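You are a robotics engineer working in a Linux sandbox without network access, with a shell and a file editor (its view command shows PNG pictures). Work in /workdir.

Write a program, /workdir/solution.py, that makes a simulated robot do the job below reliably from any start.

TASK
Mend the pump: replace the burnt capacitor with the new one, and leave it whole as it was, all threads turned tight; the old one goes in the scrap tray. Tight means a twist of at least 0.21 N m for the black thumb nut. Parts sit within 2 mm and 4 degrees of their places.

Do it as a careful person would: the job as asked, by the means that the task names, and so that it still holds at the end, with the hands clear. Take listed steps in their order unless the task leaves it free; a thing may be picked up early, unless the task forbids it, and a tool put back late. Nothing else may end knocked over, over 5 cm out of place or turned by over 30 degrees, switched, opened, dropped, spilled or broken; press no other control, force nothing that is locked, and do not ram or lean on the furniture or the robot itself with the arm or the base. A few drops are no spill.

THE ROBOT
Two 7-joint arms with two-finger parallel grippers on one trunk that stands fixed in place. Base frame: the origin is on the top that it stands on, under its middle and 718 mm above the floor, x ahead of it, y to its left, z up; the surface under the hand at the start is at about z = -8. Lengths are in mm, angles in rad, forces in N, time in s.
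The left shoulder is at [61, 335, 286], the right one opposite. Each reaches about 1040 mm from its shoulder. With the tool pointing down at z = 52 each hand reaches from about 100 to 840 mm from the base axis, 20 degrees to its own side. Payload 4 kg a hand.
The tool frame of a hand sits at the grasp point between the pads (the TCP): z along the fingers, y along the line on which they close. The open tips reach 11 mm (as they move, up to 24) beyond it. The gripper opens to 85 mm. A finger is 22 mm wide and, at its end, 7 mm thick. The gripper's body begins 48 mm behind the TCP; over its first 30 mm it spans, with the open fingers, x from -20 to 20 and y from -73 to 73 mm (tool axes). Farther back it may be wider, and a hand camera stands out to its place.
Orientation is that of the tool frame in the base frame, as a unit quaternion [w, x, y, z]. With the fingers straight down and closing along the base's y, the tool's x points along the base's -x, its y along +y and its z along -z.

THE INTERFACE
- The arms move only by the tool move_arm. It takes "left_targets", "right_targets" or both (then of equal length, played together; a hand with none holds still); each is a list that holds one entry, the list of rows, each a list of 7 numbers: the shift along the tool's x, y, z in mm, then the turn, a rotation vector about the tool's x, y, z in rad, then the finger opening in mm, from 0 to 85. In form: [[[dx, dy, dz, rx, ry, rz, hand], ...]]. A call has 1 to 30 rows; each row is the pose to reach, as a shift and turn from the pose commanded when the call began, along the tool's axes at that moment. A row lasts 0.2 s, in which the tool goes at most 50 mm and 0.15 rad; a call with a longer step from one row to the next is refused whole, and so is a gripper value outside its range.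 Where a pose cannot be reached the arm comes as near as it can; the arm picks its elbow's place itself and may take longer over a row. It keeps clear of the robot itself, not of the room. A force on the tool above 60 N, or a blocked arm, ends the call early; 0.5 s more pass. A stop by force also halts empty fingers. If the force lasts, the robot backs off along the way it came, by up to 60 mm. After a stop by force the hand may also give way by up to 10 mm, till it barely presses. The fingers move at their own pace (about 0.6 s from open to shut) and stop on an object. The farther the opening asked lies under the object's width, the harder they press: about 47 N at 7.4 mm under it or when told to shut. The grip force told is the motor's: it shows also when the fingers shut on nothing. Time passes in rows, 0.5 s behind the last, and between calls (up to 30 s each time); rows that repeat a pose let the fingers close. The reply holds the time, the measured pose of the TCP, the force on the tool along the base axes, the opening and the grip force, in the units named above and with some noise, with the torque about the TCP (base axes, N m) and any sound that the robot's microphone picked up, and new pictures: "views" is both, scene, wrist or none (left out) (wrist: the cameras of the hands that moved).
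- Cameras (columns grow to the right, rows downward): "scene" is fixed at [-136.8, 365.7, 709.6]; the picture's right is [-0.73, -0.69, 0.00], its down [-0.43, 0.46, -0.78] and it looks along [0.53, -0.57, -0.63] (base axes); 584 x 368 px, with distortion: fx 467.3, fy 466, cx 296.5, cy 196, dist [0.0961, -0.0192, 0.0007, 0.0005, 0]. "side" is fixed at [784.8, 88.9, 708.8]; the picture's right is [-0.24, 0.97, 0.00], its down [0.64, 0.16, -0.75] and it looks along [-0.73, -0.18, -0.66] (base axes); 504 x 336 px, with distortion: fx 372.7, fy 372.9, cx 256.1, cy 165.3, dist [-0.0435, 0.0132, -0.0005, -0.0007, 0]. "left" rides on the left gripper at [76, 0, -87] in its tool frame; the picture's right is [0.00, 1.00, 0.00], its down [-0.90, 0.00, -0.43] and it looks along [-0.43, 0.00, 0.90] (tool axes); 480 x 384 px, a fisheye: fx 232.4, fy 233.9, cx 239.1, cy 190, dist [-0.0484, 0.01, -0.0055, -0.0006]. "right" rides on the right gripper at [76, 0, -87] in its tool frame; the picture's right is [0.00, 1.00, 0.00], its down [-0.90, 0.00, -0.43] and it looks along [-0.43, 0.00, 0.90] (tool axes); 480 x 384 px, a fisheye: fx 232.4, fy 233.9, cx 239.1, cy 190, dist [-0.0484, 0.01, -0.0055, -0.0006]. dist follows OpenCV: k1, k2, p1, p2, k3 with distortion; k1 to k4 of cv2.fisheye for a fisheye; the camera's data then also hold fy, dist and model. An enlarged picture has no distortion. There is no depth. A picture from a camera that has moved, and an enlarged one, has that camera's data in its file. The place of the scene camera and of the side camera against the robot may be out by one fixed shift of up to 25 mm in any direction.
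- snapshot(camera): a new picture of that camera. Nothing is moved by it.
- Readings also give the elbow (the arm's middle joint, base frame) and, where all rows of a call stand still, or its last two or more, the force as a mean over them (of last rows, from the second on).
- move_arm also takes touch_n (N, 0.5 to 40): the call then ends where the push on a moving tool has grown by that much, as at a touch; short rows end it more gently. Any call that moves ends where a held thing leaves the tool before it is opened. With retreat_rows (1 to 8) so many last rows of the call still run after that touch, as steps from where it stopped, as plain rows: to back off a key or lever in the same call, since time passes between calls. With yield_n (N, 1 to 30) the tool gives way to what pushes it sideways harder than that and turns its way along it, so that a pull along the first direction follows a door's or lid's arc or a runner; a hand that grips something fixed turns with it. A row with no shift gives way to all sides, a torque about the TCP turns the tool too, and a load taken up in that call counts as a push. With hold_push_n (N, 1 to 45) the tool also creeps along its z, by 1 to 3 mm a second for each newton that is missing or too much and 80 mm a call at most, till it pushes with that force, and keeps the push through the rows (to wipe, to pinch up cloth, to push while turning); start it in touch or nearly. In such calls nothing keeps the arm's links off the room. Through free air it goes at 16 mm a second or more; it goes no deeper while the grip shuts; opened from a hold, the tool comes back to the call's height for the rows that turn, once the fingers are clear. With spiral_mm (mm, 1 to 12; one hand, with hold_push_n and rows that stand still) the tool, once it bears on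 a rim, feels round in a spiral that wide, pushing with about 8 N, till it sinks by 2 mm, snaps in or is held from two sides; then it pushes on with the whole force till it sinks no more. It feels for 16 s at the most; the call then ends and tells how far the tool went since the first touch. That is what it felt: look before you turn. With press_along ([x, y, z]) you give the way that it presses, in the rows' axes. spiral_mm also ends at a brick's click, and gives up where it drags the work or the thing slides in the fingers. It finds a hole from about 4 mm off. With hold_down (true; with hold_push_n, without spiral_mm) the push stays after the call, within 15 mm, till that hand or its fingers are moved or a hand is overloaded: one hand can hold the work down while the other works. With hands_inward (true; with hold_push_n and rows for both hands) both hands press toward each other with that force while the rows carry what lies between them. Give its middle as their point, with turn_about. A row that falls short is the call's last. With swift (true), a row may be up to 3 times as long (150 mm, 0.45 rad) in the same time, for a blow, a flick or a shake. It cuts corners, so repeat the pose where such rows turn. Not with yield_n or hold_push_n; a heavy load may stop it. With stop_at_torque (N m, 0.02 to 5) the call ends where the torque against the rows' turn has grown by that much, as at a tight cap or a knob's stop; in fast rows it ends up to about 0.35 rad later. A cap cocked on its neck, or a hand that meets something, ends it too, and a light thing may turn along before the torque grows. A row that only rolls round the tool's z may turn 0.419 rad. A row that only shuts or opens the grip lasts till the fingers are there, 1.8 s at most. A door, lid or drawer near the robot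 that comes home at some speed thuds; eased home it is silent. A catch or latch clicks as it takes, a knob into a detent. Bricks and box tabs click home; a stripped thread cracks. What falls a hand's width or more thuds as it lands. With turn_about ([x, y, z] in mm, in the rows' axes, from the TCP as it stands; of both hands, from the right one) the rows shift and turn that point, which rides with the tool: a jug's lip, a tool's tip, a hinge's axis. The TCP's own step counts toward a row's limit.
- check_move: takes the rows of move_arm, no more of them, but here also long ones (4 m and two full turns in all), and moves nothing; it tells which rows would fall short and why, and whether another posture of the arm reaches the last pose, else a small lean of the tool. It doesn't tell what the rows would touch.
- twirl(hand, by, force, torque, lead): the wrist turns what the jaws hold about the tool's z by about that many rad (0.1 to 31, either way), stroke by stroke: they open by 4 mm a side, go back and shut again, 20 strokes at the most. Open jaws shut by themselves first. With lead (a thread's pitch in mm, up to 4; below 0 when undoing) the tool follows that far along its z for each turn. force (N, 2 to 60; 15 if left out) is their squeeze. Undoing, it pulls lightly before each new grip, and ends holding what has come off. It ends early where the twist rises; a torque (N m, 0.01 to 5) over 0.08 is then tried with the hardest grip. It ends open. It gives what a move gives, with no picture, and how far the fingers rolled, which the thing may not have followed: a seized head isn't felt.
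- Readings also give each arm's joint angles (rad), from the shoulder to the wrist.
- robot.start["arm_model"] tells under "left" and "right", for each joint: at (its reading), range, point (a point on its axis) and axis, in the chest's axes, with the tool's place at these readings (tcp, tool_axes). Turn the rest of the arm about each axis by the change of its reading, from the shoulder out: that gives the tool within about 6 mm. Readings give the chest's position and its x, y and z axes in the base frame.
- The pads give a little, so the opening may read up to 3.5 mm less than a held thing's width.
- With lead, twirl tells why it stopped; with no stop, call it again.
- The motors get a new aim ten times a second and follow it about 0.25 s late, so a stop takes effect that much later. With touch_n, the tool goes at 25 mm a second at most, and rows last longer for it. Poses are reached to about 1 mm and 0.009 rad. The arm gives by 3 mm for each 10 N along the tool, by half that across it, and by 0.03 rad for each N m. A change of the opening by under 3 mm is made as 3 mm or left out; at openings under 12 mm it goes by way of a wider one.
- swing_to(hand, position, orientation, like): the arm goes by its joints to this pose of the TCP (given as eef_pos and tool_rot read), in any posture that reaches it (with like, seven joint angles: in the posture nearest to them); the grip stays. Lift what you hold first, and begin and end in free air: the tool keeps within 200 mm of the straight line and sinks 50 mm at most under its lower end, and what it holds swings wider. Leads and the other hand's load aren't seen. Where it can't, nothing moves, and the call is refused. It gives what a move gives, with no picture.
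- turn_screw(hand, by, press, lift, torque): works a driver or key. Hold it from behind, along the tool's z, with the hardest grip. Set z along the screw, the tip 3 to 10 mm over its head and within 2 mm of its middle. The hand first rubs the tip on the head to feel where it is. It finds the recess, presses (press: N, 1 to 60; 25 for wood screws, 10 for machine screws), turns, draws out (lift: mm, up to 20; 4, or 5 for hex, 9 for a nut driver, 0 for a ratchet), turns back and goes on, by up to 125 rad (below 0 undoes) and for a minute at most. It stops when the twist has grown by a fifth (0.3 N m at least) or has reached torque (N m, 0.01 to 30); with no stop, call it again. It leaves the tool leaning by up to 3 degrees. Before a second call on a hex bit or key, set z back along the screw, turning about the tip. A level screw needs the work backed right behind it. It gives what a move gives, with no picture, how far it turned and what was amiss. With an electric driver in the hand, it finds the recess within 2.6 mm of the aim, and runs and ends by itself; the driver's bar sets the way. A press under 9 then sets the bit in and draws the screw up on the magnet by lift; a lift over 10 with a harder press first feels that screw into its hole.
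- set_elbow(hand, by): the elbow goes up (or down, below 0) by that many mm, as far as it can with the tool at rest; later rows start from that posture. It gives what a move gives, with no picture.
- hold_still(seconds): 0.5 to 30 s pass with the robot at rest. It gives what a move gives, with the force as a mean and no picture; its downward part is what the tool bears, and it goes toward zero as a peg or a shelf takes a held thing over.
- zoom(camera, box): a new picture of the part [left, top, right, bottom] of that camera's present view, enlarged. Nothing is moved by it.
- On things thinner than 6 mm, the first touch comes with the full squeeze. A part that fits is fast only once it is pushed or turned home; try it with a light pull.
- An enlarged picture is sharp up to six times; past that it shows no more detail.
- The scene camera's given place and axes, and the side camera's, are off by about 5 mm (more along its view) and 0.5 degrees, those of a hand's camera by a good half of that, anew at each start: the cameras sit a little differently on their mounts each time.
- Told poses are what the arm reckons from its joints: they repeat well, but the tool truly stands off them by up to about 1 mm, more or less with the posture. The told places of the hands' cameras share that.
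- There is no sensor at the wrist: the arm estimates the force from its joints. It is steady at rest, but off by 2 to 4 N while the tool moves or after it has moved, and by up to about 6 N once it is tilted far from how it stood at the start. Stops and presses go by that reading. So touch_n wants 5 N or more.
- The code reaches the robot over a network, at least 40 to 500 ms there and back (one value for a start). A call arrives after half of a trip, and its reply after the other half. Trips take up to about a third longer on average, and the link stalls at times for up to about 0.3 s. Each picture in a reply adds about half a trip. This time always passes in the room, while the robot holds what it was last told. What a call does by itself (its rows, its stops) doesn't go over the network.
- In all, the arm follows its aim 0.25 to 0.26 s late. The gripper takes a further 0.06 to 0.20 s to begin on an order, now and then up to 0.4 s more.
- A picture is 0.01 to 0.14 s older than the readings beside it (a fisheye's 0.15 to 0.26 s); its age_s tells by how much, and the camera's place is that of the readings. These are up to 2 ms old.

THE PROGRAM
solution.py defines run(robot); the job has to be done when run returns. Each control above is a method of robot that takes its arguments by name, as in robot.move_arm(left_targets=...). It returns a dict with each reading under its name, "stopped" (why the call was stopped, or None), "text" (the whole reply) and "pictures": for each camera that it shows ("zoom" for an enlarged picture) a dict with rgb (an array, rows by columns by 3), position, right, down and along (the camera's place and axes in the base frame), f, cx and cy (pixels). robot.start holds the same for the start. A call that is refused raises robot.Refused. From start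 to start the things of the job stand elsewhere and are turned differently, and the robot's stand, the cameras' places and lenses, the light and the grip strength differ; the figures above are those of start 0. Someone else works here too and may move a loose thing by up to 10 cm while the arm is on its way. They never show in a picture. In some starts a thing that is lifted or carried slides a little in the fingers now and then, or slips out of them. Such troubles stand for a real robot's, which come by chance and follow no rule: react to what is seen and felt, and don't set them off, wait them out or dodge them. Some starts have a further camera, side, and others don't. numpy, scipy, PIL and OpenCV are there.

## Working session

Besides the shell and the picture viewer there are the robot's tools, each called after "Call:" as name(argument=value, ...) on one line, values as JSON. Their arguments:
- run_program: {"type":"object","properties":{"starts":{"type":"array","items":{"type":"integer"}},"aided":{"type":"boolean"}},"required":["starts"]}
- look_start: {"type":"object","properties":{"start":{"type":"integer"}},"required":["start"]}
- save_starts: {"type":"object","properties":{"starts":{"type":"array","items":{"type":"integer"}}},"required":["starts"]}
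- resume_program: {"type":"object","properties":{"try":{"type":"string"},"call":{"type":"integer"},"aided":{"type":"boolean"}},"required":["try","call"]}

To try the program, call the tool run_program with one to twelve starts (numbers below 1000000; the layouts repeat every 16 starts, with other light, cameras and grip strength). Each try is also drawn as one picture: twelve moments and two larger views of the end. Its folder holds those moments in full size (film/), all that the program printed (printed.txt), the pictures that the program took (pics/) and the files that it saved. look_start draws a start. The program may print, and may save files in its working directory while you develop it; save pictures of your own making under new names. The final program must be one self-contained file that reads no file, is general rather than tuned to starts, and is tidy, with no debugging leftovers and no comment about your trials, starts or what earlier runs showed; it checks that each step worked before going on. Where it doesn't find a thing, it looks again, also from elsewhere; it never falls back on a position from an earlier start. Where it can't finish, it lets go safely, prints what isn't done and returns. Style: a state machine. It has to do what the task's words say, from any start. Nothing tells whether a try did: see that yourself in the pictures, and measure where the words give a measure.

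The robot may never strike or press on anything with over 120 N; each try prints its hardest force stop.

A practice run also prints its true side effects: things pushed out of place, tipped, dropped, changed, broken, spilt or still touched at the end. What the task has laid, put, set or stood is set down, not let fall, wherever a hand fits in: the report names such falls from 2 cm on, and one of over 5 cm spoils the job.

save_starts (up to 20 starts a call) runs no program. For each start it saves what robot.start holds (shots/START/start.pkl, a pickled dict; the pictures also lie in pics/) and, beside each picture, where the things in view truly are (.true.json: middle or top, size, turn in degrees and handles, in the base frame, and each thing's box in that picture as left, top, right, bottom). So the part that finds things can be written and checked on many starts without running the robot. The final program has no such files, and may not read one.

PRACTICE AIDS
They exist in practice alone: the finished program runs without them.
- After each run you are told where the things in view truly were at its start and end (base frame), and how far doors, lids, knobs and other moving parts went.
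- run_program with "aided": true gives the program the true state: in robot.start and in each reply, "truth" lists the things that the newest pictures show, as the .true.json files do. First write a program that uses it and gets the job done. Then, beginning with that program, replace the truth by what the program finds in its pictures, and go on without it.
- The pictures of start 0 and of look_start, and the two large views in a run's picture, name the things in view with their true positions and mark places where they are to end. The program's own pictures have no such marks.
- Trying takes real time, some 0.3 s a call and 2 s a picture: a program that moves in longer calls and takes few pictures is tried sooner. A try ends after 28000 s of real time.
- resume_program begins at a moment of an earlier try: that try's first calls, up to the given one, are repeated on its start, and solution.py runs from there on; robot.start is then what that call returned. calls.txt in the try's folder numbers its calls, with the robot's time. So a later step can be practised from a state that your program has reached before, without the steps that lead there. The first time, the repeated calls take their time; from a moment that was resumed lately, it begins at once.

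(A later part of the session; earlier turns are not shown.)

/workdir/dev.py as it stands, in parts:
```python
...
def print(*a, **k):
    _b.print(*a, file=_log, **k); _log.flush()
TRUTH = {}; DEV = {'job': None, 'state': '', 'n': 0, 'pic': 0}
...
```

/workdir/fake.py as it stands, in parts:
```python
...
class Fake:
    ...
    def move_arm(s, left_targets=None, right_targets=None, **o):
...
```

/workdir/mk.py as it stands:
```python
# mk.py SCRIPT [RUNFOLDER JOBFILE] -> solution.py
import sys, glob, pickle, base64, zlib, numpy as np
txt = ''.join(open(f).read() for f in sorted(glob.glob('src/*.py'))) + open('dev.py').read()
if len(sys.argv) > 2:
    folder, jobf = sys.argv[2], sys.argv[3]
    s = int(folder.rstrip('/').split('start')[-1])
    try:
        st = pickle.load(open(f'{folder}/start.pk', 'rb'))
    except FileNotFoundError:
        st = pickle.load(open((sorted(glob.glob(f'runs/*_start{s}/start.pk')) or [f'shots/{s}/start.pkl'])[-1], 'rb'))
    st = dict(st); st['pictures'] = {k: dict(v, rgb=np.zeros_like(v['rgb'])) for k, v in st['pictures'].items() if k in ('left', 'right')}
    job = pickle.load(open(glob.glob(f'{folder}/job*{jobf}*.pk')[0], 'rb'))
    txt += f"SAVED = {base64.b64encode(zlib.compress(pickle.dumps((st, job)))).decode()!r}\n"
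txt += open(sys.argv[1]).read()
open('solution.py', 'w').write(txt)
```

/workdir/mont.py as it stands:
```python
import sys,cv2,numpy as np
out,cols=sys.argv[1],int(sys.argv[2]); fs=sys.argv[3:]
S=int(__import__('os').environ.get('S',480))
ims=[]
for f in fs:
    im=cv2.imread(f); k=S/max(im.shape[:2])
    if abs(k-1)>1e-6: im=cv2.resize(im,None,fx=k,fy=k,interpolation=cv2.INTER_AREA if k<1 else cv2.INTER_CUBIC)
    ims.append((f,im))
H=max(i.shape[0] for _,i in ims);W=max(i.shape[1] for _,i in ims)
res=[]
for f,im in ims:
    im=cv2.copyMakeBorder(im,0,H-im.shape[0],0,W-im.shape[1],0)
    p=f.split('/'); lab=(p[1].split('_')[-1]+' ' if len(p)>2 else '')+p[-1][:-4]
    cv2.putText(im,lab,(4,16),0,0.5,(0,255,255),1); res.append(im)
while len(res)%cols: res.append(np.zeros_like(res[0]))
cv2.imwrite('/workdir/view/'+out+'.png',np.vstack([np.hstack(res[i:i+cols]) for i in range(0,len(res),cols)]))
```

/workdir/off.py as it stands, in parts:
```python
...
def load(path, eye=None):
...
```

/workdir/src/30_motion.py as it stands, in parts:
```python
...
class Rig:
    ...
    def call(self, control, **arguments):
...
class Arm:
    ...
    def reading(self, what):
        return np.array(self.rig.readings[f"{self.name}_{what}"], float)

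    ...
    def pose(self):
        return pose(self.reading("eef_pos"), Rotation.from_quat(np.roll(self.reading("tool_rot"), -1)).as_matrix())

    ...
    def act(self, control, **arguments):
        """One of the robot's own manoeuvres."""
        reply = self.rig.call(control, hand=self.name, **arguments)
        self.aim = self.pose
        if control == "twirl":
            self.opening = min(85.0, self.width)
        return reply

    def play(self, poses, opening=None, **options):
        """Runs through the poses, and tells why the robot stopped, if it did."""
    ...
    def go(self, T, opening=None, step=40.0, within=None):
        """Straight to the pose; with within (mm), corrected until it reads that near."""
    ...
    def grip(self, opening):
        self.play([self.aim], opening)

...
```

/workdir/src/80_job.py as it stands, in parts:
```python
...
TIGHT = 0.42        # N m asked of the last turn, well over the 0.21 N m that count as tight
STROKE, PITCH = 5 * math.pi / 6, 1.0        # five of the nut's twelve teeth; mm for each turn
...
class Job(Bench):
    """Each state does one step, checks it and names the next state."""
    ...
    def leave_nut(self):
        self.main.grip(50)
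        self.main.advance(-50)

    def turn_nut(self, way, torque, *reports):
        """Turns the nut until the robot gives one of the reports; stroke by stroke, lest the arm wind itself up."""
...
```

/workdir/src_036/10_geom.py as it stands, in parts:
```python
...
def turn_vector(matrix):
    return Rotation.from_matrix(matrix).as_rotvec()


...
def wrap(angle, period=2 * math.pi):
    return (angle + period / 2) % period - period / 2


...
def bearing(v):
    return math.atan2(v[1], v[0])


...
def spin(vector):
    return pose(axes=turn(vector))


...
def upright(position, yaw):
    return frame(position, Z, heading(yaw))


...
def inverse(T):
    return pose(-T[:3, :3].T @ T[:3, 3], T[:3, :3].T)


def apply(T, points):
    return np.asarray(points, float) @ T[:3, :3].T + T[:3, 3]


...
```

```bash
cd /workdir; S=400 python3 mont.py a 3 runs/042_start134/v163_pick_new_zr.png runs/042_start134/v168_pick_new_zr.png runs/042_start134/v172_pick_new_zr.png; OMP_NUM_THREADS=1 python3 - <<'E'
import pickle,glob,numpy as np
np.set_printoptions(precision=1,suppress=True)
d=pickle.load(open(glob.glob('runs/042_start134/job165_pick_new.pk')[0],'rb'))
for k,T in d['places'].items(): print(k,T[:3,3],T[:3,0],T[:3,2])
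E
ls runs/042_start134/film
```

```text
pump [145.2  19.9 180.5] [-0.3 -1.  -0. ] [-0. -0.  1.]
stud [145.2  19.9 180.5] [-0.3 -1.  -0. ] [-0. -0.  1.]
nut [175.1 229.9  -6.5] [0.9 0.5 0. ] [-0. -0.  1.]
old [ 239.5 -236.1    7.3] [-0.2 -0.7  0.7] [0.2 0.7 0.7]
cover [ 25.3 115.9  57. ] [-0. -1. -0.] [ 0. -0.  1.]
leaflet [349.6 -19.3  -5. ] [-0.2 -1.   0. ] [ 0.5 -0.1  0.9]
tray [ 242.8 -220.3   -5. ] [-0.3  1.   0. ] [0. 0. 1.]
block [278.6 187.7  -5. ] [0.4 0.9 0. ] [0. 0. 1.]
new [356.7 125.    7.2] [-0. -0.  1.] [0.6 0.8 0. ]
00_0s.png
01_39s.png
02_66s.png
03_103s.png
04_166s.png
05_262s.png
06_331s.png
07_456s.png
08_570s.png
09_796s.png
10_965s.png
11_1117s.png
```

View /workdir/runs/042_start134/film.png

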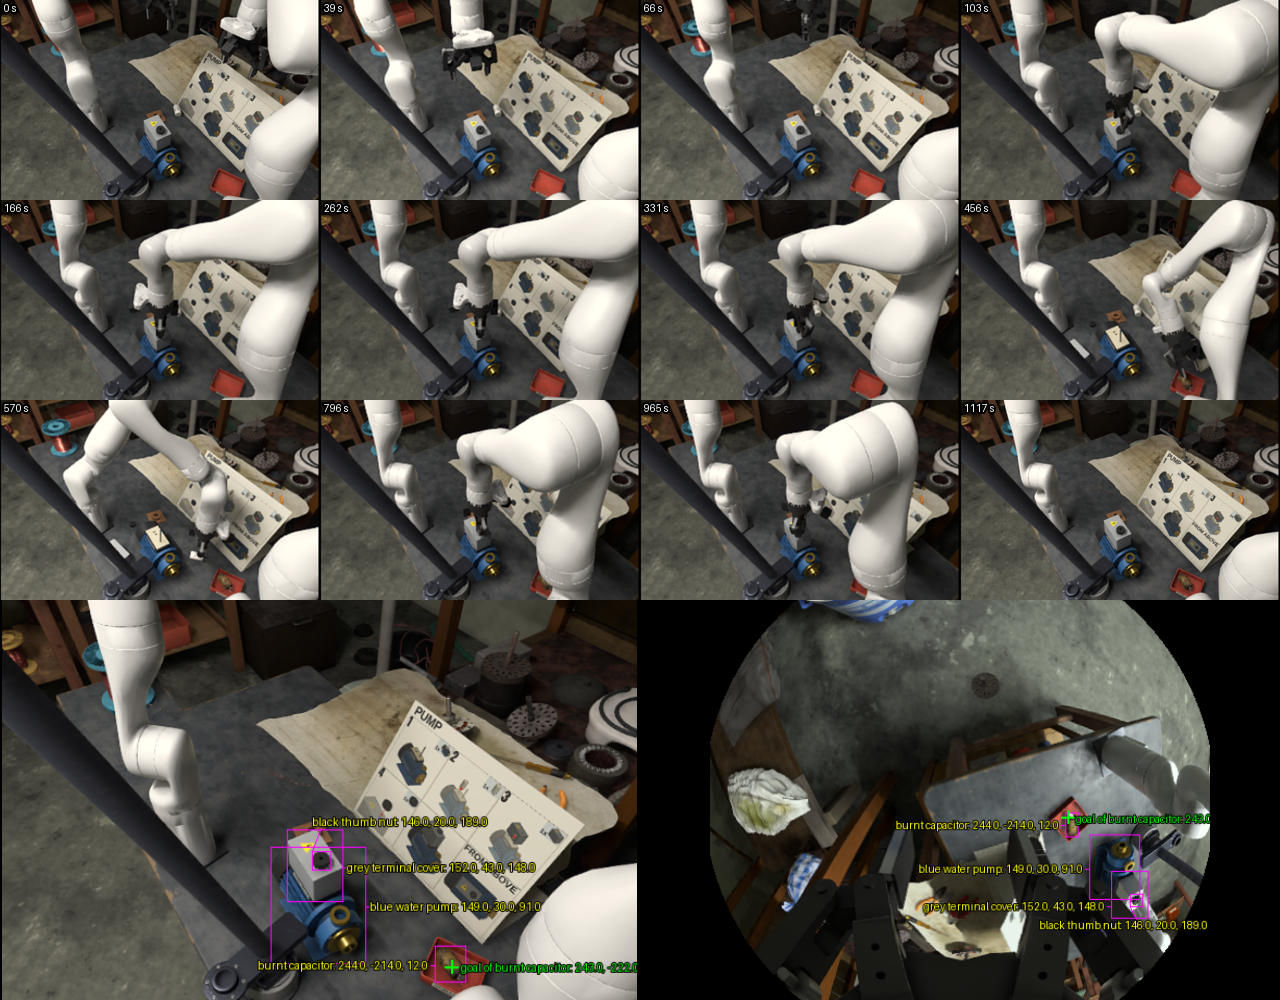

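View /workdir/view/a.png

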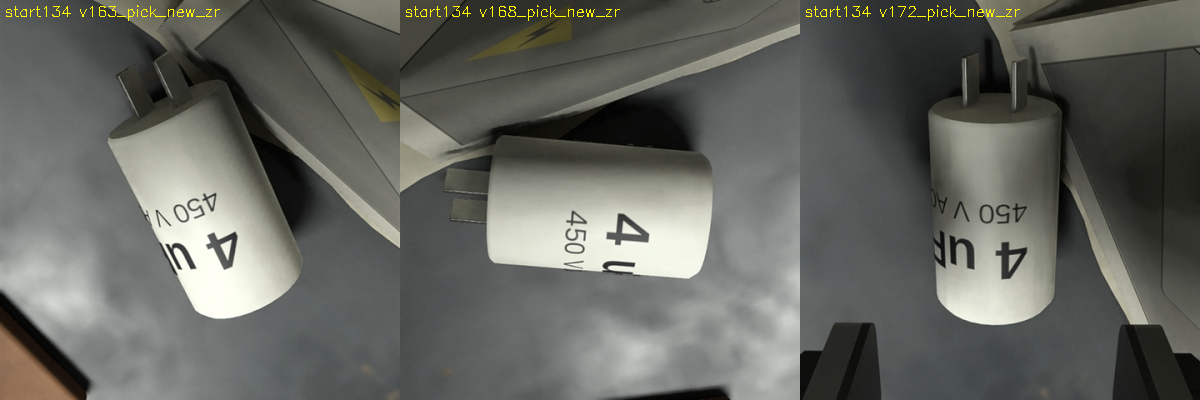

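```bash
cd /workdir; cat > t/nl.py <<'E'
import pickle,glob,numpy as np,sys
np.set_printoptions(precision=1,suppress=True)
exec(''.join(open(f).read() for f in sorted(glob.glob('src/*.py'))))
rows=[]
for f in sorted(glob.glob('runs/0[2-4]*_start*/job*_unscrew.pk')):
    try:
        d=pickle.load(open(f,'rb'))
        P=d['places']; s=int(f.split('start')[1].split('/')[0])
        m=apply(P['new'],23*Z); L=P['leaflet']
        U=upright(L[:3,3],bearing(L[:3,0]))
        p=apply(inverse(U),m); ax=U[:3,:3].T@P['new'][:3,2]
        rows.append((s%16,s,p[0],p[1],math.degrees(wrap(bearing(ax),math.pi))))
    except Exception as e: pass
for r in sorted(set((a,b,round(c),round(d),round(e)) for a,b,c,d,e in rows)):
    if r[3]>-70: print(r)
E
OMP_NUM_THREADS=1 python3 t/nl.py
```

```text
(5, 53, -178, -64, -60)
(5, 85, -180, -60, -60)
(5, 101, -170, -69, -55)
(5, 117, -170, -69, -57)
(5, 133, -178, -60, -59)
(6, 54, -169, -18, -25)
(6, 70, -165, -21, -25)
(6, 86, -170, -19, -23)
(6, 102, -170, -18, -25)
(6, 118, -178, -16, -25)
(6, 134, -166, -10, -23)
(8, 72, 162, 315, -43)
(9, 41, -181, -51, 58)
(9, 57, -185, -44, 55)
(9, 73, -185, -45, 56)
(9, 89, -189, -39, 56)
(9, 105, -185, -49, 59)
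(9, 121, -183, -51, 58)
(9, 137, -181, -43, 56)
(11, 43, -228, -32, -33)
(11, 59, -214, -33, -33)
(11, 75, -223, -37, -33)
(11, 91, -210, -36, -32)
(11, 107, -215, -33, -33)
(11, 123, -207, -30, -33)
(11, 139, -212, -39, -31)
(14, 46, -376, -48, 54)
(14, 62, -358, -61, 54)
(14, 78, -381, -52, 55)
(14, 94, -373, -55, 57)
(14, 110, -383, -52, 55)
(14, 126, -373, -57, 56)
```

```bash
cd /workdir; grep -l -i "crack" runs/0[3-4]*/log.txt | head; echo ---; grep -h "heard" runs/042_*/log.txt | sed 's/.*heard/heard/' | sed 's/[0-9.]\+/N/g' | sort | uniq -c | sort -rn | head; echo ---; grep -A200 "== tighten" runs/042_start168/log.txt | grep -v "^    fit" | sed 's/q=\[[^]]*\]//' | cut -c1-420 | tail -24; tail -12 runs/042_start168/calls.txt
```

```text
---
     12 heard: snap
     12 heard: pop
      1 heard: thud | stopped in row N (right hand): the held thing left the tool; the commanded pose is now the measured one
---
  #296 move_arm right n=5  t=844.0 p=[133.2, 28.6, 214.9]  F=[1.1, -0.4, 2.3] M=[0.06, 0.19, 0.05] w=43.5/0.0 
  #297 twirl right n=0 {'by': 2.62, 'force': 25.0, 'lead': 1.0, 'torque': 0.42} t=860.9 p=[132.1, 28.1, 214.3]  F=[-0.1, 0.1, -1.2] M=[0.19, 0.1, 0.15] w=43.5/0.1 fingers rolled: 2.618 | strokes: 2
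  #298 move_arm right n=5  t=862.5 p=[133.3, 28.3, 214.3]  F=[-0.1, 0.6, 1.9] M=[0.04, -0.01, 0.16] w=44.0/0.1 
  #299 twirl right n=0 {'by': 2.62, 'force': 25.0, 'lead': 1.0, 'torque': 0.42} t=879.2 p=[132.0, 28.4, 214.0]  F=[0.7, 0.0, 1.5] M=[0.04, 0.08, 0.04] w=44.9/0.1 fingers rolled: 2.618 | strokes: 2
  #300 move_arm right n=4  t=880.6 p=[132.6, 28.7, 213.5]  F=[0.2, -0.3, 0.1] M=[0.2, -0.08, 0.07] w=44.9/0.1 
  #301 twirl right n=0 {'by': 2.62, 'force': 25.0, 'lead': 1.0, 'torque': 0.42} t=897.8 p=[132.2, 28.2, 213.3]  F=[-0.1, 1.3, -0.4] M=[-0.08, 0.04, 0.16] w=45.2/0.0 fingers rolled: 2.618 | strokes: 2
  #302 move_arm right n=5  t=899.5 p=[132.7, 28.3, 213.3]  F=[-0.6, 1.7, 1.0] M=[-0.19, -0.21, 0.01] w=45.2/0.1 
  #303 twirl right n=0 {'by': 2.62, 'force': 25.0, 'lead': 1.0, 'torque': 0.42} t=916.4 p=[132.5, 27.9, 213.1]  F=[-1.1, 1.5, -0.5] M=[-0.02, -0.21, 0.02] w=44.9/0.0 fingers rolled: 2.618 | strokes: 2
  #304 move_arm right n=5  t=918.0 p=[132.9, 29.0, 213.2]  F=[-0.4, 0.8, 1.2] M=[0.01, -0.18, 0.17] w=44.9/0.0 
  #305 twirl right n=0 {'by': 2.62, 'force': 25.0, 'lead': 1.0, 'torque': 0.42} t=944.2 p=[132.4, 28.5, 213.4]  F=[2.2, -0.1, -0.1] M=[0.34, 0.31, 0.05] w=44.0/0.1 fingers rolled: 2.199 | strokes: 3 | stopped: the twist at the wrist rose to the torque asked for
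  #306 twirl right n=0 {'by': 2.62, 'force': 25.0, 'lead': 1.0, 'torque': 0.42} t=956.0 p=[132.8, 28.6, 213.4]  F=[-0.6, -0.7, 0.4] M=[0.12, -0.12, -0.17] w=44.0/0.1 fingers rolled: 0.017 | strokes: 2 | stopped: the twist at the wrist rose to the torque asked for
  #307 move_arm right n=1  t=957.1 p=[132.8, 28.6, 213.4]  F=[-0.7, -0.7, 0.3] M=[0.14, -0.14, -0.19] w=50.0/0.0 
  #308 move_arm right n=2  t=958.2 p=[132.3, 28.7, 264.1]  F=[0.3, 1.3, 2.4] M=[0.04, 0.09, 0.01] w=50.0/0.1 
  #309 move_arm right n=2  t=959.3 p=[115.3, -22.9, 262.4]  F=[-0.4, 0.4, 2.2] M=[0.08, -0.02, 0.02] w=50.0/0.1 
  picture v310_tighten_zr
  picture v311_tighten_zr
   place pump [132.33  28.33 185.93] x [0.06 1.   0.  ] z [-0. -0.  1.]
   place stud [132.33  28.33 185.93] x [0.06 1.   0.  ] z [-0. -0.  1.]
   place cover [132.33  28.33 185.93] x [0.06 1.   0.  ] z [-0. -0.  1.]
   place nut [132.33  28.33 185.93] x [0.06 1.   0.  ] z [-0. -0.  1.]
   place new [129.64 -14.71 126.65] x [0.06 1.   0.  ] z [-0. -0.  1.]
== finish #311 t=959.3 main=right size=1.025 table=-1.2 cpu=86
  #312 move_arm right n=10  t=963.9 p=[416.3, -237.1, 351.2]  F=[-0.8, 0.9, 1.7] M=[0.0, 0.0, 0.11] w=50.0/0.0 
  #313 move_arm right n=9  t=966.5 p=[377.4, -560.0, 420.7]  F=[-1.8, 2.4, 0.6] M=[-0.32, -0.21, 0.03] w=50.0/0.0 
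302 899.5 s move_arm
303 916.4 s twirl
304 918.0 s move_arm
305 944.2 s twirl
306 956.0 s twirl
307 957.1 s move_arm
308 958.2 s move_arm
309 959.3 s move_arm
310 959.5 s zoom
311 959.7 s zoom
312 963.9 s move_arm
313 966.5 s move_arm
```

```bash
cd /workdir; cat > solution.py <<'E'
import numpy as np
from scipy.spatial.transform import Rotation
def run(robot):
    def yaw(r):
        R=Rotation.from_quat(np.roll(r['right_tool_rot'],-1)).as_matrix(); return np.arctan2(R[1,0],R[0,0])
    def mv(d,w,n=3):
        return robot.move_arm(right_targets=[[[0,0,0,0,0,d,w]]*n])
    r=mv(0,0); y0=yaw(r); print('shut',r['right_grip_width'],r['right_finger_force'],r['right_moment'])
    tot=0
    for d in [0.004]*6+[-0.004]*26:
        tot+=d; r=mv(d,0)
        print('%.3f rolled %.3f Mz %.2f w %.1f'%(tot,-(yaw(r)-y0),r['right_moment'][2],r['right_grip_width']))
    for d in [-0.03]*14:
        tot+=d; r=mv(d,0)
        print('%.3f rolled %.3f Mz %.2f w %.1f'%(tot,-(yaw(r)-y0),r['right_moment'][2],r['right_grip_width']))
E
```

```text
(no output)
```

Call:
resume_program(try="042_start168", call=306)

```text
start 168: the program ran to its end; ended at 1014 s after 47 calls; force stops 0; side effects: pump nut is still touched; picture: runs/043_start168/film.png
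truly, at the start (base frame, mm): blue water pump middle [131.0, 16.0, 97.0], turned 87.0 degrees; grey terminal cover middle [130.0, 3.0, 155.0], turned 87.0 degrees; new capacitor middle [-9.0, -88.0, 14.0], turned -93.0 degrees; black thumb nut middle [132.0, 28.0, 196.0], turned -95.0 degrees; scrap tray top [15.0, 203.0, 2.0], turned 90.0 degrees
truly, at the end (base frame, mm): blue water pump middle [132.0, 17.0, 97.0], turned 87.0 degrees; grey terminal cover middle [131.0, 4.0, 154.0], turned 87.0 degrees; new capacitor middle [130.0, -14.0, 147.0], turned -95.0 degrees; black thumb nut middle [132.0, 28.0, 195.0], turned 157.0 degrees; burnt capacitor middle [13.0, 184.0, 17.0], turned -118.0 degrees; scrap tray top [16.0, 203.0, 2.0], turned 90.0 degrees; scrap tray middle [16.0, 203.0, 11.0], turned 90.0 degrees; spares block middle [41.0, -194.0, 9.0], turned 124.0 degrees; water pump leaflet middle [-210.0, 4.0, 125.0], turned 91.0 degrees
shut 28.7 45.6 [-0.14, -0.38, -0.35]
0.004 rolled -0.000 Mz -0.13 w 28.7
0.008 rolled 0.006 Mz -0.22 w 28.7
0.012 rolled 0.008 Mz -0.17 w 28.7
0.016 rolled 0.013 Mz -0.21 w 28.7
0.020 rolled 0.015 Mz -0.18 w 28.7
0.024 rolled 0.018 Mz -0.02 w 28.7
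0.020 rolled 0.020 Mz -0.22 w 28.7
0.016 rolled 0.020 Mz -0.42 w 28.7
0.012 rolled 0.015 Mz -0.44 w 28.7
0.008 rolled 0.013 Mz -0.08 w 28.7
0.004 rolled 0.010 Mz -0.05 w 28.7
0.000 rolled 0.006 Mz -0.49 w 28.7
-0.004 rolled 0.002 Mz -0.30 w 28.7
-0.008 rolled 0.000 Mz -0.50 w 28.7
-0.012 rolled -0.004 Mz -0.26 w 28.7
-0.016 rolled -0.010 Mz -0.62 w 28.7
-0.020 rolled -0.012 Mz -0.52 w 28.7
-0.024 rolled -0.016 Mz -0.09 w 28.7
-0.028 rolled -0.020 Mz -0.62 w 28.7
-0.032 rolled -0.026 Mz -0.46 w 28.7
-0.036 rolled -0.026 Mz -0.32 w 28.7
-0.040 rolled -0.033 Mz -0.30 w 28.7
-0.044 rolled -0.036 Mz -0.23 w 28.7
-0.048 rolled -0.041 Mz -0.11 w 28.7
-0.052 rolled -0.043 Mz -0.51 w 28.7
-0.056 rolled -0.049 Mz -0.51 w 28.7
-0.060 rolled -0.051 Mz -0.12 w 28.7
-0.064 rolled -0.055 Mz -0.39 w 28.7
-0.068 rolled -0.059 Mz -0.53 w 29.2
-0.072 rolled -0.063 Mz -0.30 w 29.2
-0.076 rolled -0.069 Mz -0.57 w 29.2
-0.080 rolled -0.073 Mz -0.14 w 29.2
-0.110 rolled -0.100 Mz -0.64 w 29.2
-0.140 rolled -0.129 Mz -0.38 w 29.2
-0.170 rolled -0.160 Mz -0.32 w 29.2
-0.200 rolled -0.191 Mz -0.10 w 29.2
-0.230 rolled -0.223 Mz -0.05 w 29.2
-0.260 rolled -0.256 Mz -0.28 w 29.2
-0.290 rolled -0.278 Mz 0.15 w 29.2
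-0.320 rolled -0.311 Mz 0.12 w 29.2
-0.350 rolled -0.344 Mz -0.21 w 29.2
-0.380 rolled -0.376 Mz 0.17 w 29.2
-0.410 rolled -0.406 Mz 0.15 w 29.2
-0.440 rolled -0.437 Mz 0.03 w 29.2
-0.470 rolled -0.469 Mz 0.05 w 29.2
-0.500 rolled -0.498 Mz -0.24 w 29.2
```

```bash
cd /workdir; cat > solution.py <<'E'
import numpy as np
from scipy.spatial.transform import Rotation
def run(robot):
    def yaw(r):
        R=Rotation.from_quat(np.roll(r['right_tool_rot'],-1)).as_matrix(); return np.arctan2(R[1,0],R[0,0])
    def mv(d,w,n=3,**k):
        return robot.move_arm(right_targets=[[[0,0,0,0,0,d,w]]*n],**k)
    def truth():
        t=robot.snapshot(camera='right')['truth']
        t=t['things'] if isinstance(t,dict) else t
        return [(a['name'][-4:],[v for k,v in a.items() if 'turn' in k or 'yaw' in k]) for a in t if 'centre' in a and ('nut' in a['name'] or a['name'].endswith('pump'))]
    print(truth())
    r=mv(0,0); y0=yaw(r); print('shut',r['right_grip_width'],r['right_finger_force'],r['right_moment'])
    tot=0
    for k in range(14):
        M=[]
        for i in range(8):
            tot+=0.004; r=mv(0.004,0); M.append(r['right_moment'][2])
            if 'heard' in r['text']: print([l for l in r['text'].splitlines() if 'heard' in l])
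        print('%.3f rolled %.3f Mz %.2f +- %.2f w %.1f'%(tot,-(yaw(r)-y0),np.mean(M),np.std(M),r['right_grip_width']),truth())
E
```

```text
(no output)
```

Call:
resume_program(try="042_start168", call=306, aided=true)

```text
start 168: the program ran to its end; ended at 1099 s after 128 calls; force stops 0; side effects: pump nut is still touched; picture: runs/044_start168/film.png
truly, at the start (base frame, mm): blue water pump middle [131.0, 16.0, 97.0], turned 87.0 degrees; grey terminal cover middle [130.0, 3.0, 155.0], turned 87.0 degrees; new capacitor middle [-9.0, -88.0, 14.0], turned -93.0 degrees; black thumb nut middle [132.0, 28.0, 196.0], turned -95.0 degrees; scrap tray top [15.0, 203.0, 2.0], turned 90.0 degrees
truly, at the end (base frame, mm): blue water pump middle [130.0, 17.0, 97.0], turned 82.0 degrees; grey terminal cover middle [128.0, 4.0, 154.0], turned 82.0 degrees; black thumb nut middle [132.0, 28.0, 195.0], turned 108.0 degrees; burnt capacitor middle [13.0, 184.0, 17.0], turned -118.0 degrees; scrap tray top [16.0, 203.0, 2.0], turned 90.0 degrees; scrap tray middle [16.0, 203.0, 11.0], turned 90.0 degrees; spares block middle [41.0, -194.0, 9.0], turned 124.0 degrees; water pump leaflet middle [-210.0, 4.0, 125.0], turned 91.0 degrees
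[('pump', [86.0]), (' nut', [129.0])]
shut 28.7 45.0 [0.0, 0.09, -0.01]
0.032 rolled 0.027 Mz -0.11 +- 0.16 w 28.7 [('pump', [86.0]), (' nut', [129.0])]
0.064 rolled 0.057 Mz 0.04 +- 0.15 w 29.2 [('pump', [86.0]), (' nut', [128.0])]
0.096 rolled 0.089 Mz 0.13 +- 0.09 w 29.2 [('pump', [86.0]), (' nut', [127.0])]
0.128 rolled 0.120 Mz 0.28 +- 0.15 w 29.2 [('pump', [86.0]), (' nut', [125.0])]
0.160 rolled 0.150 Mz 0.29 +- 0.10 w 29.2 [('pump', [85.0]), (' nut', [124.0])]
0.192 rolled 0.182 Mz 0.32 +- 0.09 w 29.2 [('pump', [85.0]), (' nut', [122.0])]
0.224 rolled 0.216 Mz 0.39 +- 0.11 w 29.2 [('pump', [85.0]), (' nut', [120.0])]
0.256 rolled 0.247 Mz 0.34 +- 0.09 w 29.2 [('pump', [84.0]), (' nut', [119.0])]
0.288 rolled 0.281 Mz 0.48 +- 0.07 w 29.2 [('pump', [84.0]), (' nut', [117.0])]
0.320 rolled 0.313 Mz 0.31 +- 0.08 w 29.2 [('pump', [84.0]), (' nut', [116.0])]
0.352 rolled 0.343 Mz 0.37 +- 0.09 w 29.2 [('pump', [84.0]), (' nut', [114.0])]
0.384 rolled 0.379 Mz 0.33 +- 0.09 w 29.2 [('pump', [83.0]), (' nut', [112.0])]
0.416 rolled 0.409 Mz 0.47 +- 0.05 w 29.2 [('pump', [82.0]), (' nut', [110.0])]
0.448 rolled 0.441 Mz 0.44 +- 0.04 w 29.2 [('pump', [82.0]), (' nut', [108.0])]
```

```bash
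cd /workdir; cat > t/tq.py <<'E'
import numpy as np
from scipy.spatial.transform import Rotation
def run(robot):
    def yaw(r):
        R=Rotation.from_quat(np.roll(r['right_tool_rot'],-1)).as_matrix(); return np.arctan2(R[1,0],R[0,0])
    def mv(d,w,n=3,**k):
        return robot.move_arm(right_targets=[[[0,0,0,0,0,d,w]]*n],**k)
    def truth():
        t=robot.snapshot(camera='right')['truth']
        t=t['things'] if isinstance(t,dict) else t
        return [v for a in t if 'centre' in a and ('nut' in a['name'] or a['name'].endswith('pump')) for k,v in a.items() if 'turn' in k or 'yaw' in k]
    print(truth())
    r=mv(0,0); y0=yaw(r); print('shut',r['right_grip_width'],r['right_finger_force'],r['right_moment'])
    tot=0
    for d in [-0.005]*9+[0.005]*20:
        M=[];L=[];F=[]
        for i in range(14):
            tot+=d; r=mv(d,0); M.append(r['right_moment'][2]); L.append(tot+(yaw(r)-y0+np.pi)%(2*np.pi)-np.pi); F.append(r['right_wrist_force'])
            if 'heard' in r['text']: print([l for l in r['text'].splitlines() if 'heard' in l])
        print('%.2f lag %.4f Mz %.2f +- %.2f w %.1f'%(tot,np.mean(L),np.mean(M),np.std(M),r['right_grip_width']),np.mean(F,0).round(1),truth())
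E
cp t/tq.py solution.py
```

```text
(no output)
```

Call:
resume_program(try="042_start168", call=306, aided=true)

```text
start 168: the program ran to its end; ended at 1470 s after 437 calls; force stops 0; side effects: pump nut is still touched; picture: runs/045_start168/film.png
truly, at the start (base frame, mm): blue water pump middle [131.0, 16.0, 97.0], turned 87.0 degrees; grey terminal cover middle [130.0, 3.0, 155.0], turned 87.0 degrees; new capacitor middle [-9.0, -88.0, 14.0], turned -93.0 degrees; black thumb nut middle [132.0, 28.0, 196.0], turned -95.0 degrees; scrap tray top [15.0, 203.0, 2.0], turned 90.0 degrees
truly, at the end (base frame, mm): blue water pump middle [131.0, 16.0, 97.0], turned 81.0 degrees; grey terminal cover middle [129.0, 3.0, 154.0], turned 81.0 degrees; black thumb nut middle [133.0, 27.0, 195.0], turned 100.0 degrees; burnt capacitor middle [13.0, 184.0, 17.0], turned -118.0 degrees; scrap tray top [16.0, 203.0, 2.0], turned 90.0 degrees; scrap tray middle [16.0, 203.0, 11.0], turned 90.0 degrees; spares block middle [41.0, -194.0, 9.0], turned 124.0 degrees; water pump leaflet middle [-210.0, 4.0, 125.0], turned 91.0 degrees
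[86.0, 129.0]
shut 28.7 45.0 [0.0, 0.09, -0.01]
-0.07 lag -0.0092 Mz -0.39 +- 0.22 w 29.2 [-0.1 -0.6  0.9] [87.0, 132.0]
-0.14 lag -0.0090 Mz -0.33 +- 0.18 w 29.2 [-0.4 -0.4  1.4] [87.0, 136.0]
-0.21 lag -0.0080 Mz -0.29 +- 0.23 w 29.2 [-0.5  0.5  1. ] [87.0, 140.0]
-0.28 lag -0.0048 Mz -0.26 +- 0.23 w 28.7 [-0.2  1.   0.9] [87.0, 145.0]
-0.35 lag -0.0011 Mz -0.05 +- 0.23 w 28.7 [-0.6  1.5  1.5] [87.0, 150.0]
-0.42 lag 0.0005 Mz 0.04 +- 0.19 w 28.7 [-1.1  1.5  2.2] [87.0, 154.0]
-0.49 lag 0.0030 Mz 0.18 +- 0.18 w 28.7 [-1.   1.8  1.9] [87.0, 158.0]
-0.56 lag 0.0038 Mz 0.10 +- 0.14 w 28.7 [-0.   0.3  0.7] [87.0, 162.0]
-0.63 lag 0.0045 Mz 0.04 +- 0.18 w 28.7 [-0.2  1.5  0.3] [87.0, 167.0]
-0.56 lag 0.0075 Mz 0.04 +- 0.17 w 28.7 [-0.4  1.6  0.1] [87.0, 163.0]
-0.49 lag 0.0065 Mz 0.03 +- 0.22 w 28.7 [-1.1  0.6 -0.5] [87.0, 159.0]
-0.42 lag 0.0071 Mz 0.05 +- 0.16 w 28.7 [-0.5  1.1 -0.9] [87.0, 155.0]
-0.35 lag 0.0081 Mz 0.20 +- 0.17 w 28.7 [-0.1  0.3 -0.6] [86.0, 152.0]
-0.28 lag 0.0106 Mz 0.23 +- 0.14 w 29.2 [-0.  -0.  -0.7] [86.0, 148.0]
-0.21 lag 0.0090 Mz 0.21 +- 0.21 w 29.2 [-1.   0.1  0.4] [86.0, 144.0]
-0.14 lag 0.0094 Mz 0.13 +- 0.17 w 29.2 [-1.5  1.4 -0.3] [86.0, 141.0]
-0.07 lag 0.0087 Mz 0.29 +- 0.12 w 29.2 [-1.3  2.6  0.9] [86.0, 137.0]
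0.00 lag 0.0081 Mz 0.21 +- 0.19 w 29.2 [ 0.7 -0.8  1.2] [86.0, 133.0]
0.07 lag 0.0080 Mz 0.25 +- 0.09 w 29.2 [ 1.6 -2.9 -0.6] [85.0, 129.0]
0.14 lag 0.0085 Mz 0.35 +- 0.10 w 29.2 [ 0.3 -2.9  0.5] [85.0, 126.0]
0.21 lag 0.0093 Mz 0.28 +- 0.10 w 29.2 [ 1.2 -3.7 -1.5] [84.0, 122.0]
0.28 lag 0.0074 Mz 0.33 +- 0.10 w 29.2 [ 0.5 -4.  -0.3] [84.0, 118.0]
0.35 lag 0.0058 Mz 0.42 +- 0.10 w 29.2 [ 1.4 -3.5 -2.3] [83.0, 115.0]
0.42 lag 0.0044 Mz 0.45 +- 0.09 w 29.6 [ 1.2 -1.1 -0.8] [83.0, 111.0]
0.49 lag 0.0046 Mz 0.39 +- 0.09 w 29.6 [ 1.9 -0.1 -2.2] [82.0, 108.0]
0.56 lag 0.0034 Mz 0.40 +- 0.14 w 29.6 [ 0.1 -1.  -3.6] [82.0, 105.0]
0.63 lag 0.0023 Mz 0.36 +- 0.12 w 29.9 [-1.7 -2.8 -4.1] [81.0, 103.0]
0.70 lag 0.0002 Mz 0.36 +- 0.08 w 29.9 [ 0.  -4.2 -4.9] [81.0, 101.0]
0.77 lag -0.0009 Mz 0.31 +- 0.10 w 29.9 [ 0.8 -1.3 -4.3] [81.0, 100.0]
```

```bash
cd /workdir; cat > t/na.py <<'E'
import pickle,glob,numpy as np,sys,re
for r in sorted(glob.glob('runs/03[789]_*')+glob.glob('runs/042_*'),key=lambda r:int(r.split('start')[1])%16):
    a=sorted(glob.glob(r+'/v*_unscrew_*.pkl')); b=sorted(glob.glob(r+'/v*_tighten_*.pkl'))
    if not a or not b: continue
    o=[]
    for f in (a[1],b[-1]):
        d=pickle.load(open(f,'rb')); t=d['truth']
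        g=lambda n:[v for k,v in t[n].items() if 'turn' in k or 'yaw' in k][0]
        o+=[g('grey terminal cover'),(g('black thumb nut')-g('grey terminal cover'))%360]
    L=open(r+'/log.txt').read()
    T=L[L.rfind('== tighten'):]
    tw=re.findall(r'fingers rolled: ([-\d.]+) \| strokes: (\d+)( \| stopped: .{0,30})?',T)
    U=L[L.find('== unscrew'):L.find('== park_nut')]
    un=re.findall(r'fingers rolled: ([-\d.]+)',U)
    print(r[5:],int(r.split('start')[1])%16,'size %.3f'%d['size'],o,'d',(o[3]-o[1])%360,'undo %.1f'%sum(map(float,un)),'do %.2f'%sum(float(x[0]) for x in tw),[(x[0],x[1],x[2][12:22]) for x in tw[-2:]])
E
python3 t/na.py
```

```text
038_start112 0 size 0.947 [-76.0, 14.0, -76.0, 98.0] d 84.0 undo -31.4 do 39.79 [('0.506', '2', 'the twist '), ('0.017', '2', 'the twist ')]
042_start128 0 size 0.944 [-76.0, 14.0, -76.0, 116.0] d 102.0 undo -31.4 do 39.30 [('0.017', '2', 'the twist '), ('0.017', '2', 'the twist ')]
038_start113 1 size 0.944 [-84.0, 23.0, -84.0, 120.0] d 97.0 undo -34.0 do 35.12 [('1.065', '3', 'the twist '), ('0.017', '2', 'the twist ')]
037_start97 1 size 0.944 [-84.0, 23.0, -84.0, 123.0] d 100.0 undo -34.0 do 35.74 [('1.693', '4', 'the twist '), ('0.017', '2', 'the twist ')]
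042_start129 1 size 0.941 [-84.0, 23.0, -84.0, 84.0] d 61.0 undo -34.0 do 35.10 [('1.047', '3', 'the twist '), ('0.017', '2', 'the twist ')]
037_start98 2 size 0.967 [-86.0, 195.0, -86.0, 21.0] d 186.0 undo -28.8 do 28.19 [('1.99', '4', 'the twist '), ('0.017', '2', 'the twist ')]
038_start114 2 size 0.960 [-86.0, 195.0, -86.0, 348.0] d 153.0 undo -28.8 do 28.19 [('1.99', '4', 'the twist '), ('0.017', '2', 'the twist ')]
042_start130 2 size 0.966 [-86.0, 195.0, -86.0, 324.0] d 129.0 undo -28.8 do 28.40 [('2.199', '3', 'the twist '), ('0.017', '2', 'the twist ')]
037_start99 3 size 0.993 [-104.0, 167.0, -104.0, 185.0] d 18.0 undo -28.8 do 26.74 [('0.541', '2', 'the twist '), ('0.017', '2', 'the twist ')]
038_start115 3 size 0.986 [-104.0, 167.0, -104.0, 159.0] d 352.0 undo -28.8 do 27.07 [('0.716', '2', 'the twist '), ('0.175', '2', 'the twist ')]
042_start131 3 size 0.993 [-104.0, 167.0, -104.0, 133.0] d 326.0 undo -28.8 do 28.81 [('0.0', '2', 'the twist '), ('0.017', '2', 'the twist ')]
037_start116 4 size 1.084 [72.0, 0.0, 72.0, 263.0] d 263.0 undo -34.0 do 27.40 [('1.204', '3', 'the twist '), ('0.017', '2', 'the twist ')]
039_start132 4 size 1.093 [72.0, 0.0, 72.0, 296.0] d 296.0 undo -34.0 do 27.40 [('1.204', '3', 'the twist '), ('0.017', '2', 'the twist ')]
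042_start148 4 size 1.098 [72.0, 0.0, 72.0, 168.0] d 168.0 undo -34.0 do 27.80 [('1.606', '4', 'the twist '), ('0.017', '2', 'the twist ')]
039_start117 5 size 0.993 [-68.0, 328.0, -68.0, 154.0] d 186.0 undo -28.8 do 34.87 [('0.82', '2', 'the twist '), ('0.017', '2', 'the twist ')]
037_start101 5 size 0.994 [-68.0, 328.0, -68.0, 150.0] d 182.0 undo -28.8 do 34.89 [('0.716', '2', 'the twist '), ('0.14', '2', 'the twist ')]
042_start133 5 size 0.990 [-68.0, 328.0, -68.0, 72.0] d 104.0 undo -28.8 do 35.25 [('1.204', '4', 'the twist '), ('0.017', '2', 'the twist ')]
039_start118 6 size 1.030 [-105.0, 95.0, -105.0, 219.0] d 124.0 undo -39.3 do 34.59 [('0.541', '2', 'the twist '), ('0.017', '2', 'the twist ')]
037_start102 6 size 1.025 [-105.0, 95.0, -105.0, 292.0] d 197.0 undo -39.3 do 34.77 [('0.716', '2', 'the twist '), ('0.017', '2', 'the twist ')]
042_start134 6 size 1.029 [-105.0, 95.0, -105.0, 169.0] d 74.0 undo -39.3 do 35.24 [('1.187', '3', 'the twist '), ('0.017', '2', 'the twist ')]
037_start103 7 size 0.996 [-98.0, 0.0, -98.0, 155.0] d 155.0 undo -47.1 do 40.75 [('1.466', '4', 'the twist '), ('0.017', '2', 'the twist ')]
039_start119 7 size 0.992 [-98.0, 0.0, -98.0, 129.0] d 129.0 undo -47.1 do 41.14 [('1.85', '3', 'the twist '), ('0.017', '2', 'the twist ')]
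042_start135 7 size 0.995 [-98.0, 0.0, -98.0, 145.0] d 145.0 undo -47.1 do 40.89 [('1.606', '4', 'the twist '), ('0.017', '2', 'the twist ')]
039_start152 8 size 1.019 [87.0, 178.0, 86.0, 201.0] d 23.0 undo -31.4 do 30.07 [('1.257', '3', 'the twist '), ('0.017', '2', 'the twist ')]
037_start136 8 size 1.026 [87.0, 178.0, 86.0, 58.0] d 240.0 undo -31.4 do 30.12 [('1.309', '3', 'the twist '), ('0.017', '2', 'the twist ')]
042_start168 8 size 1.025 [87.0, 178.0, 87.0, 42.0] d 224.0 undo -31.4 do 31.01 [('2.199', '3', 'the twist '), ('0.017', '2', 'the twist ')]
038_start105 9 size 0.954 [-98.0, 0.0, -99.0, 143.0] d 143.0 undo -36.7 do 31.54 [('1.606', '3', 'the twist '), ('1.134', '2', 'the twist ')]
039_start121 9 size 0.962 [-98.0, 0.0, -97.0, 127.0] d 127.0 undo -36.7 do 30.42 [('1.606', '3', 'the twist '), ('0.017', '2', 'the twist ')]
042_start137 9 size 0.963 [-98.0, 0.0, -98.0, 148.0] d 148.0 undo -36.7 do 30.40 [('1.588', '3', 'the twist '), ('0.017', '2', 'the twist ')]
038_start106 10 size 0.958 [-108.0, 0.0, -108.0, 117.0] d 117.0 undo -41.9 do 36.41 [('2.007', '3', 'the twist '), ('0.367', '2', 'the twist ')]
039_start122 10 size 0.962 [-108.0, 0.0, -108.0, 73.0] d 73.0 undo -41.9 do 36.56 [('2.007', '3', 'the twist '), ('0.524', '2', 'the twist ')]
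042_start138 10 size 0.959 [-108.0, 0.0, -107.0, 71.0] d 71.0 undo -41.9 do 36.70 [('0.035', '2', 'the twist '), ('0.017', '2', 'the twist ')]
038_start107 11 size 0.988 [-13.0, 0.0, -13.0, 184.0] d 184.0 undo -41.9 do 35.85 [('1.798', '3', 'the twist '), ('0.017', '2', 'the twist ')]
039_start123 11 size 0.994 [-13.0, 0.0, -13.0, 180.0] d 180.0 undo -41.9 do 35.88 [('1.833', '3', 'the twist '), ('0.017', '2', 'the twist ')]
042_start139 11 size 0.992 [-13.0, 0.0, -13.0, 186.0] d 186.0 undo -41.9 do 35.85 [('1.798', '3', 'the twist '), ('0.017', '2', 'the twist ')]
038_start108 12 size 0.977 [-90.0, 196.0, -90.0, 190.0] d 354.0 undo -26.2 do 31.43 [('0.017', '2', 'the twist '), ('0.0', '2', 'the twist ')]
037_start92 12 size 0.980 [-90.0, 196.0, -90.0, 176.0] d 340.0 undo -26.2 do 29.51 [('0.716', '2', 'the twist '), ('0.0', '2', 'the twist ')]
039_start124 12 size 0.981 [-90.0, 196.0, -90.0, 196.0] d 0.0 undo -26.2 do 29.83 [('1.03', '2', 'the twist '), ('0.0', '2', 'the twist ')]
038_start109 13 size 0.997 [-110.0, 0.0, -110.0, 357.0] d 357.0 undo -41.9 do 41.92 [('2.618', '2', ''), ('0.524', '2', 'the twist ')]
039_start125 13 size 0.987 [-110.0, 0.0, -110.0, 29.0] d 29.0 undo -41.9 do 38.26 [('1.588', '3', 'the twist '), ('0.017', '2', 'the twist ')]
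037_start93 13 size 0.996 [-110.0, 0.0, -110.0, 5.0] d 5.0 undo -41.9 do 37.87 [('1.204', '3', 'the twist '), ('0.017', '2', 'the twist ')]
039_start126 14 size 1.018 [-74.0, 0.0, -73.0, 121.0] d 121.0 undo -47.1 do 41.92 [('0.017', '2', 'the twist '), ('0.017', '2', 'the twist ')]
038_start110 14 size 0.999 [-74.0, 0.0, -74.0, 115.0] d 115.0 undo -47.1 do 41.64 [('1.99', '3', 'the twist '), ('0.384', '2', 'the twist ')]
037_start94 14 size 1.011 [-74.0, 0.0, -73.0, 146.0] d 146.0 undo -47.1 do 41.28 [('1.99', '3', 'the twist '), ('0.017', '2', 'the twist ')]
038_start95 15 size 0.951 [-79.0, 247.0, -79.0, 86.0] d 199.0 undo -31.4 do 29.67 [('0.855', '3', 'the twist '), ('0.017', '2', 'the twist ')]
038_start111 15 size 0.962 [-79.0, 247.0, -80.0, 152.0] d 265.0 undo -31.4 do 29.41 [('0.593', '2', 'the twist '), ('0.017', '2', 'the twist ')]
039_start127 15 size 0.950 [-79.0, 247.0, -79.0, 199.0] d 312.0 undo -31.4 do 29.18 [('0.367', '2', 'the twist '), ('0.017', '2', 'the twist ')]
```

```bash
cd /workdir; cp go.py go_tq.py; cat >> go_tq.py <<'E'


def _tighten(self):
    for _ in range(2):
        self.turn_nut(1, TIGHT, "torque asked for", "turns too hard")
    arm, data = self.main, []
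    def true():
        arm.rig.call("snapshot", camera=arm.name)
        g = lambda n: [v for k, v in TRUTH[n].items() if 'turn' in k or 'yaw' in k][0]
        return g('black thumb nut'), g('grey terminal cover')
    def sweep(tag, angles, opening):
        for a in angles:
            arm.play([start @ spin(a * Z)], opening)
            data.append((tag, a, turn_vector(start[:3, :3].T @ arm.pose[:3, :3])[2], arm.reading('moment'), arm.reading('wrist_force'), arm.joints, arm.width, float(arm.reading('finger_force'))))
        data.append(('true', a, true()))
    start = arm.aim
    self.rig.heard.clear()
    data.append(('true', 0, true()))
    try:
        arm.grip(0)
        sweep('loosen', -np.arange(1, 76) * 0.01, 0)
        sweep('tighten', np.arange(-74, 41) * 0.01, 0)
        arm.grip(45); arm.go(start @ spin(-0.75 * Z))
        sweep('open', np.arange(-74, 41) * 0.01, 45)
        arm.go(start)
        for k in range(2):
            t = arm.act("twirl", by=0.6, force=25.0, lead=PITCH, torque=1.2)["text"]
            data.append(('twirl', [l for l in t.splitlines() if 'rolled' in l or 'stopped' in l or 'heard' in l], true()))
            arm.go(start)
    finally:
        pickle.dump(data, open('tq.pk', 'wb'))
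    _b.print(self.rig.heard)
    self.leave_nut()
    self.done.add("tighten")
    return "finish"
Job.tighten = _tighten
E
python3 mk.py go_tq.py
```

```text
(no output)
```

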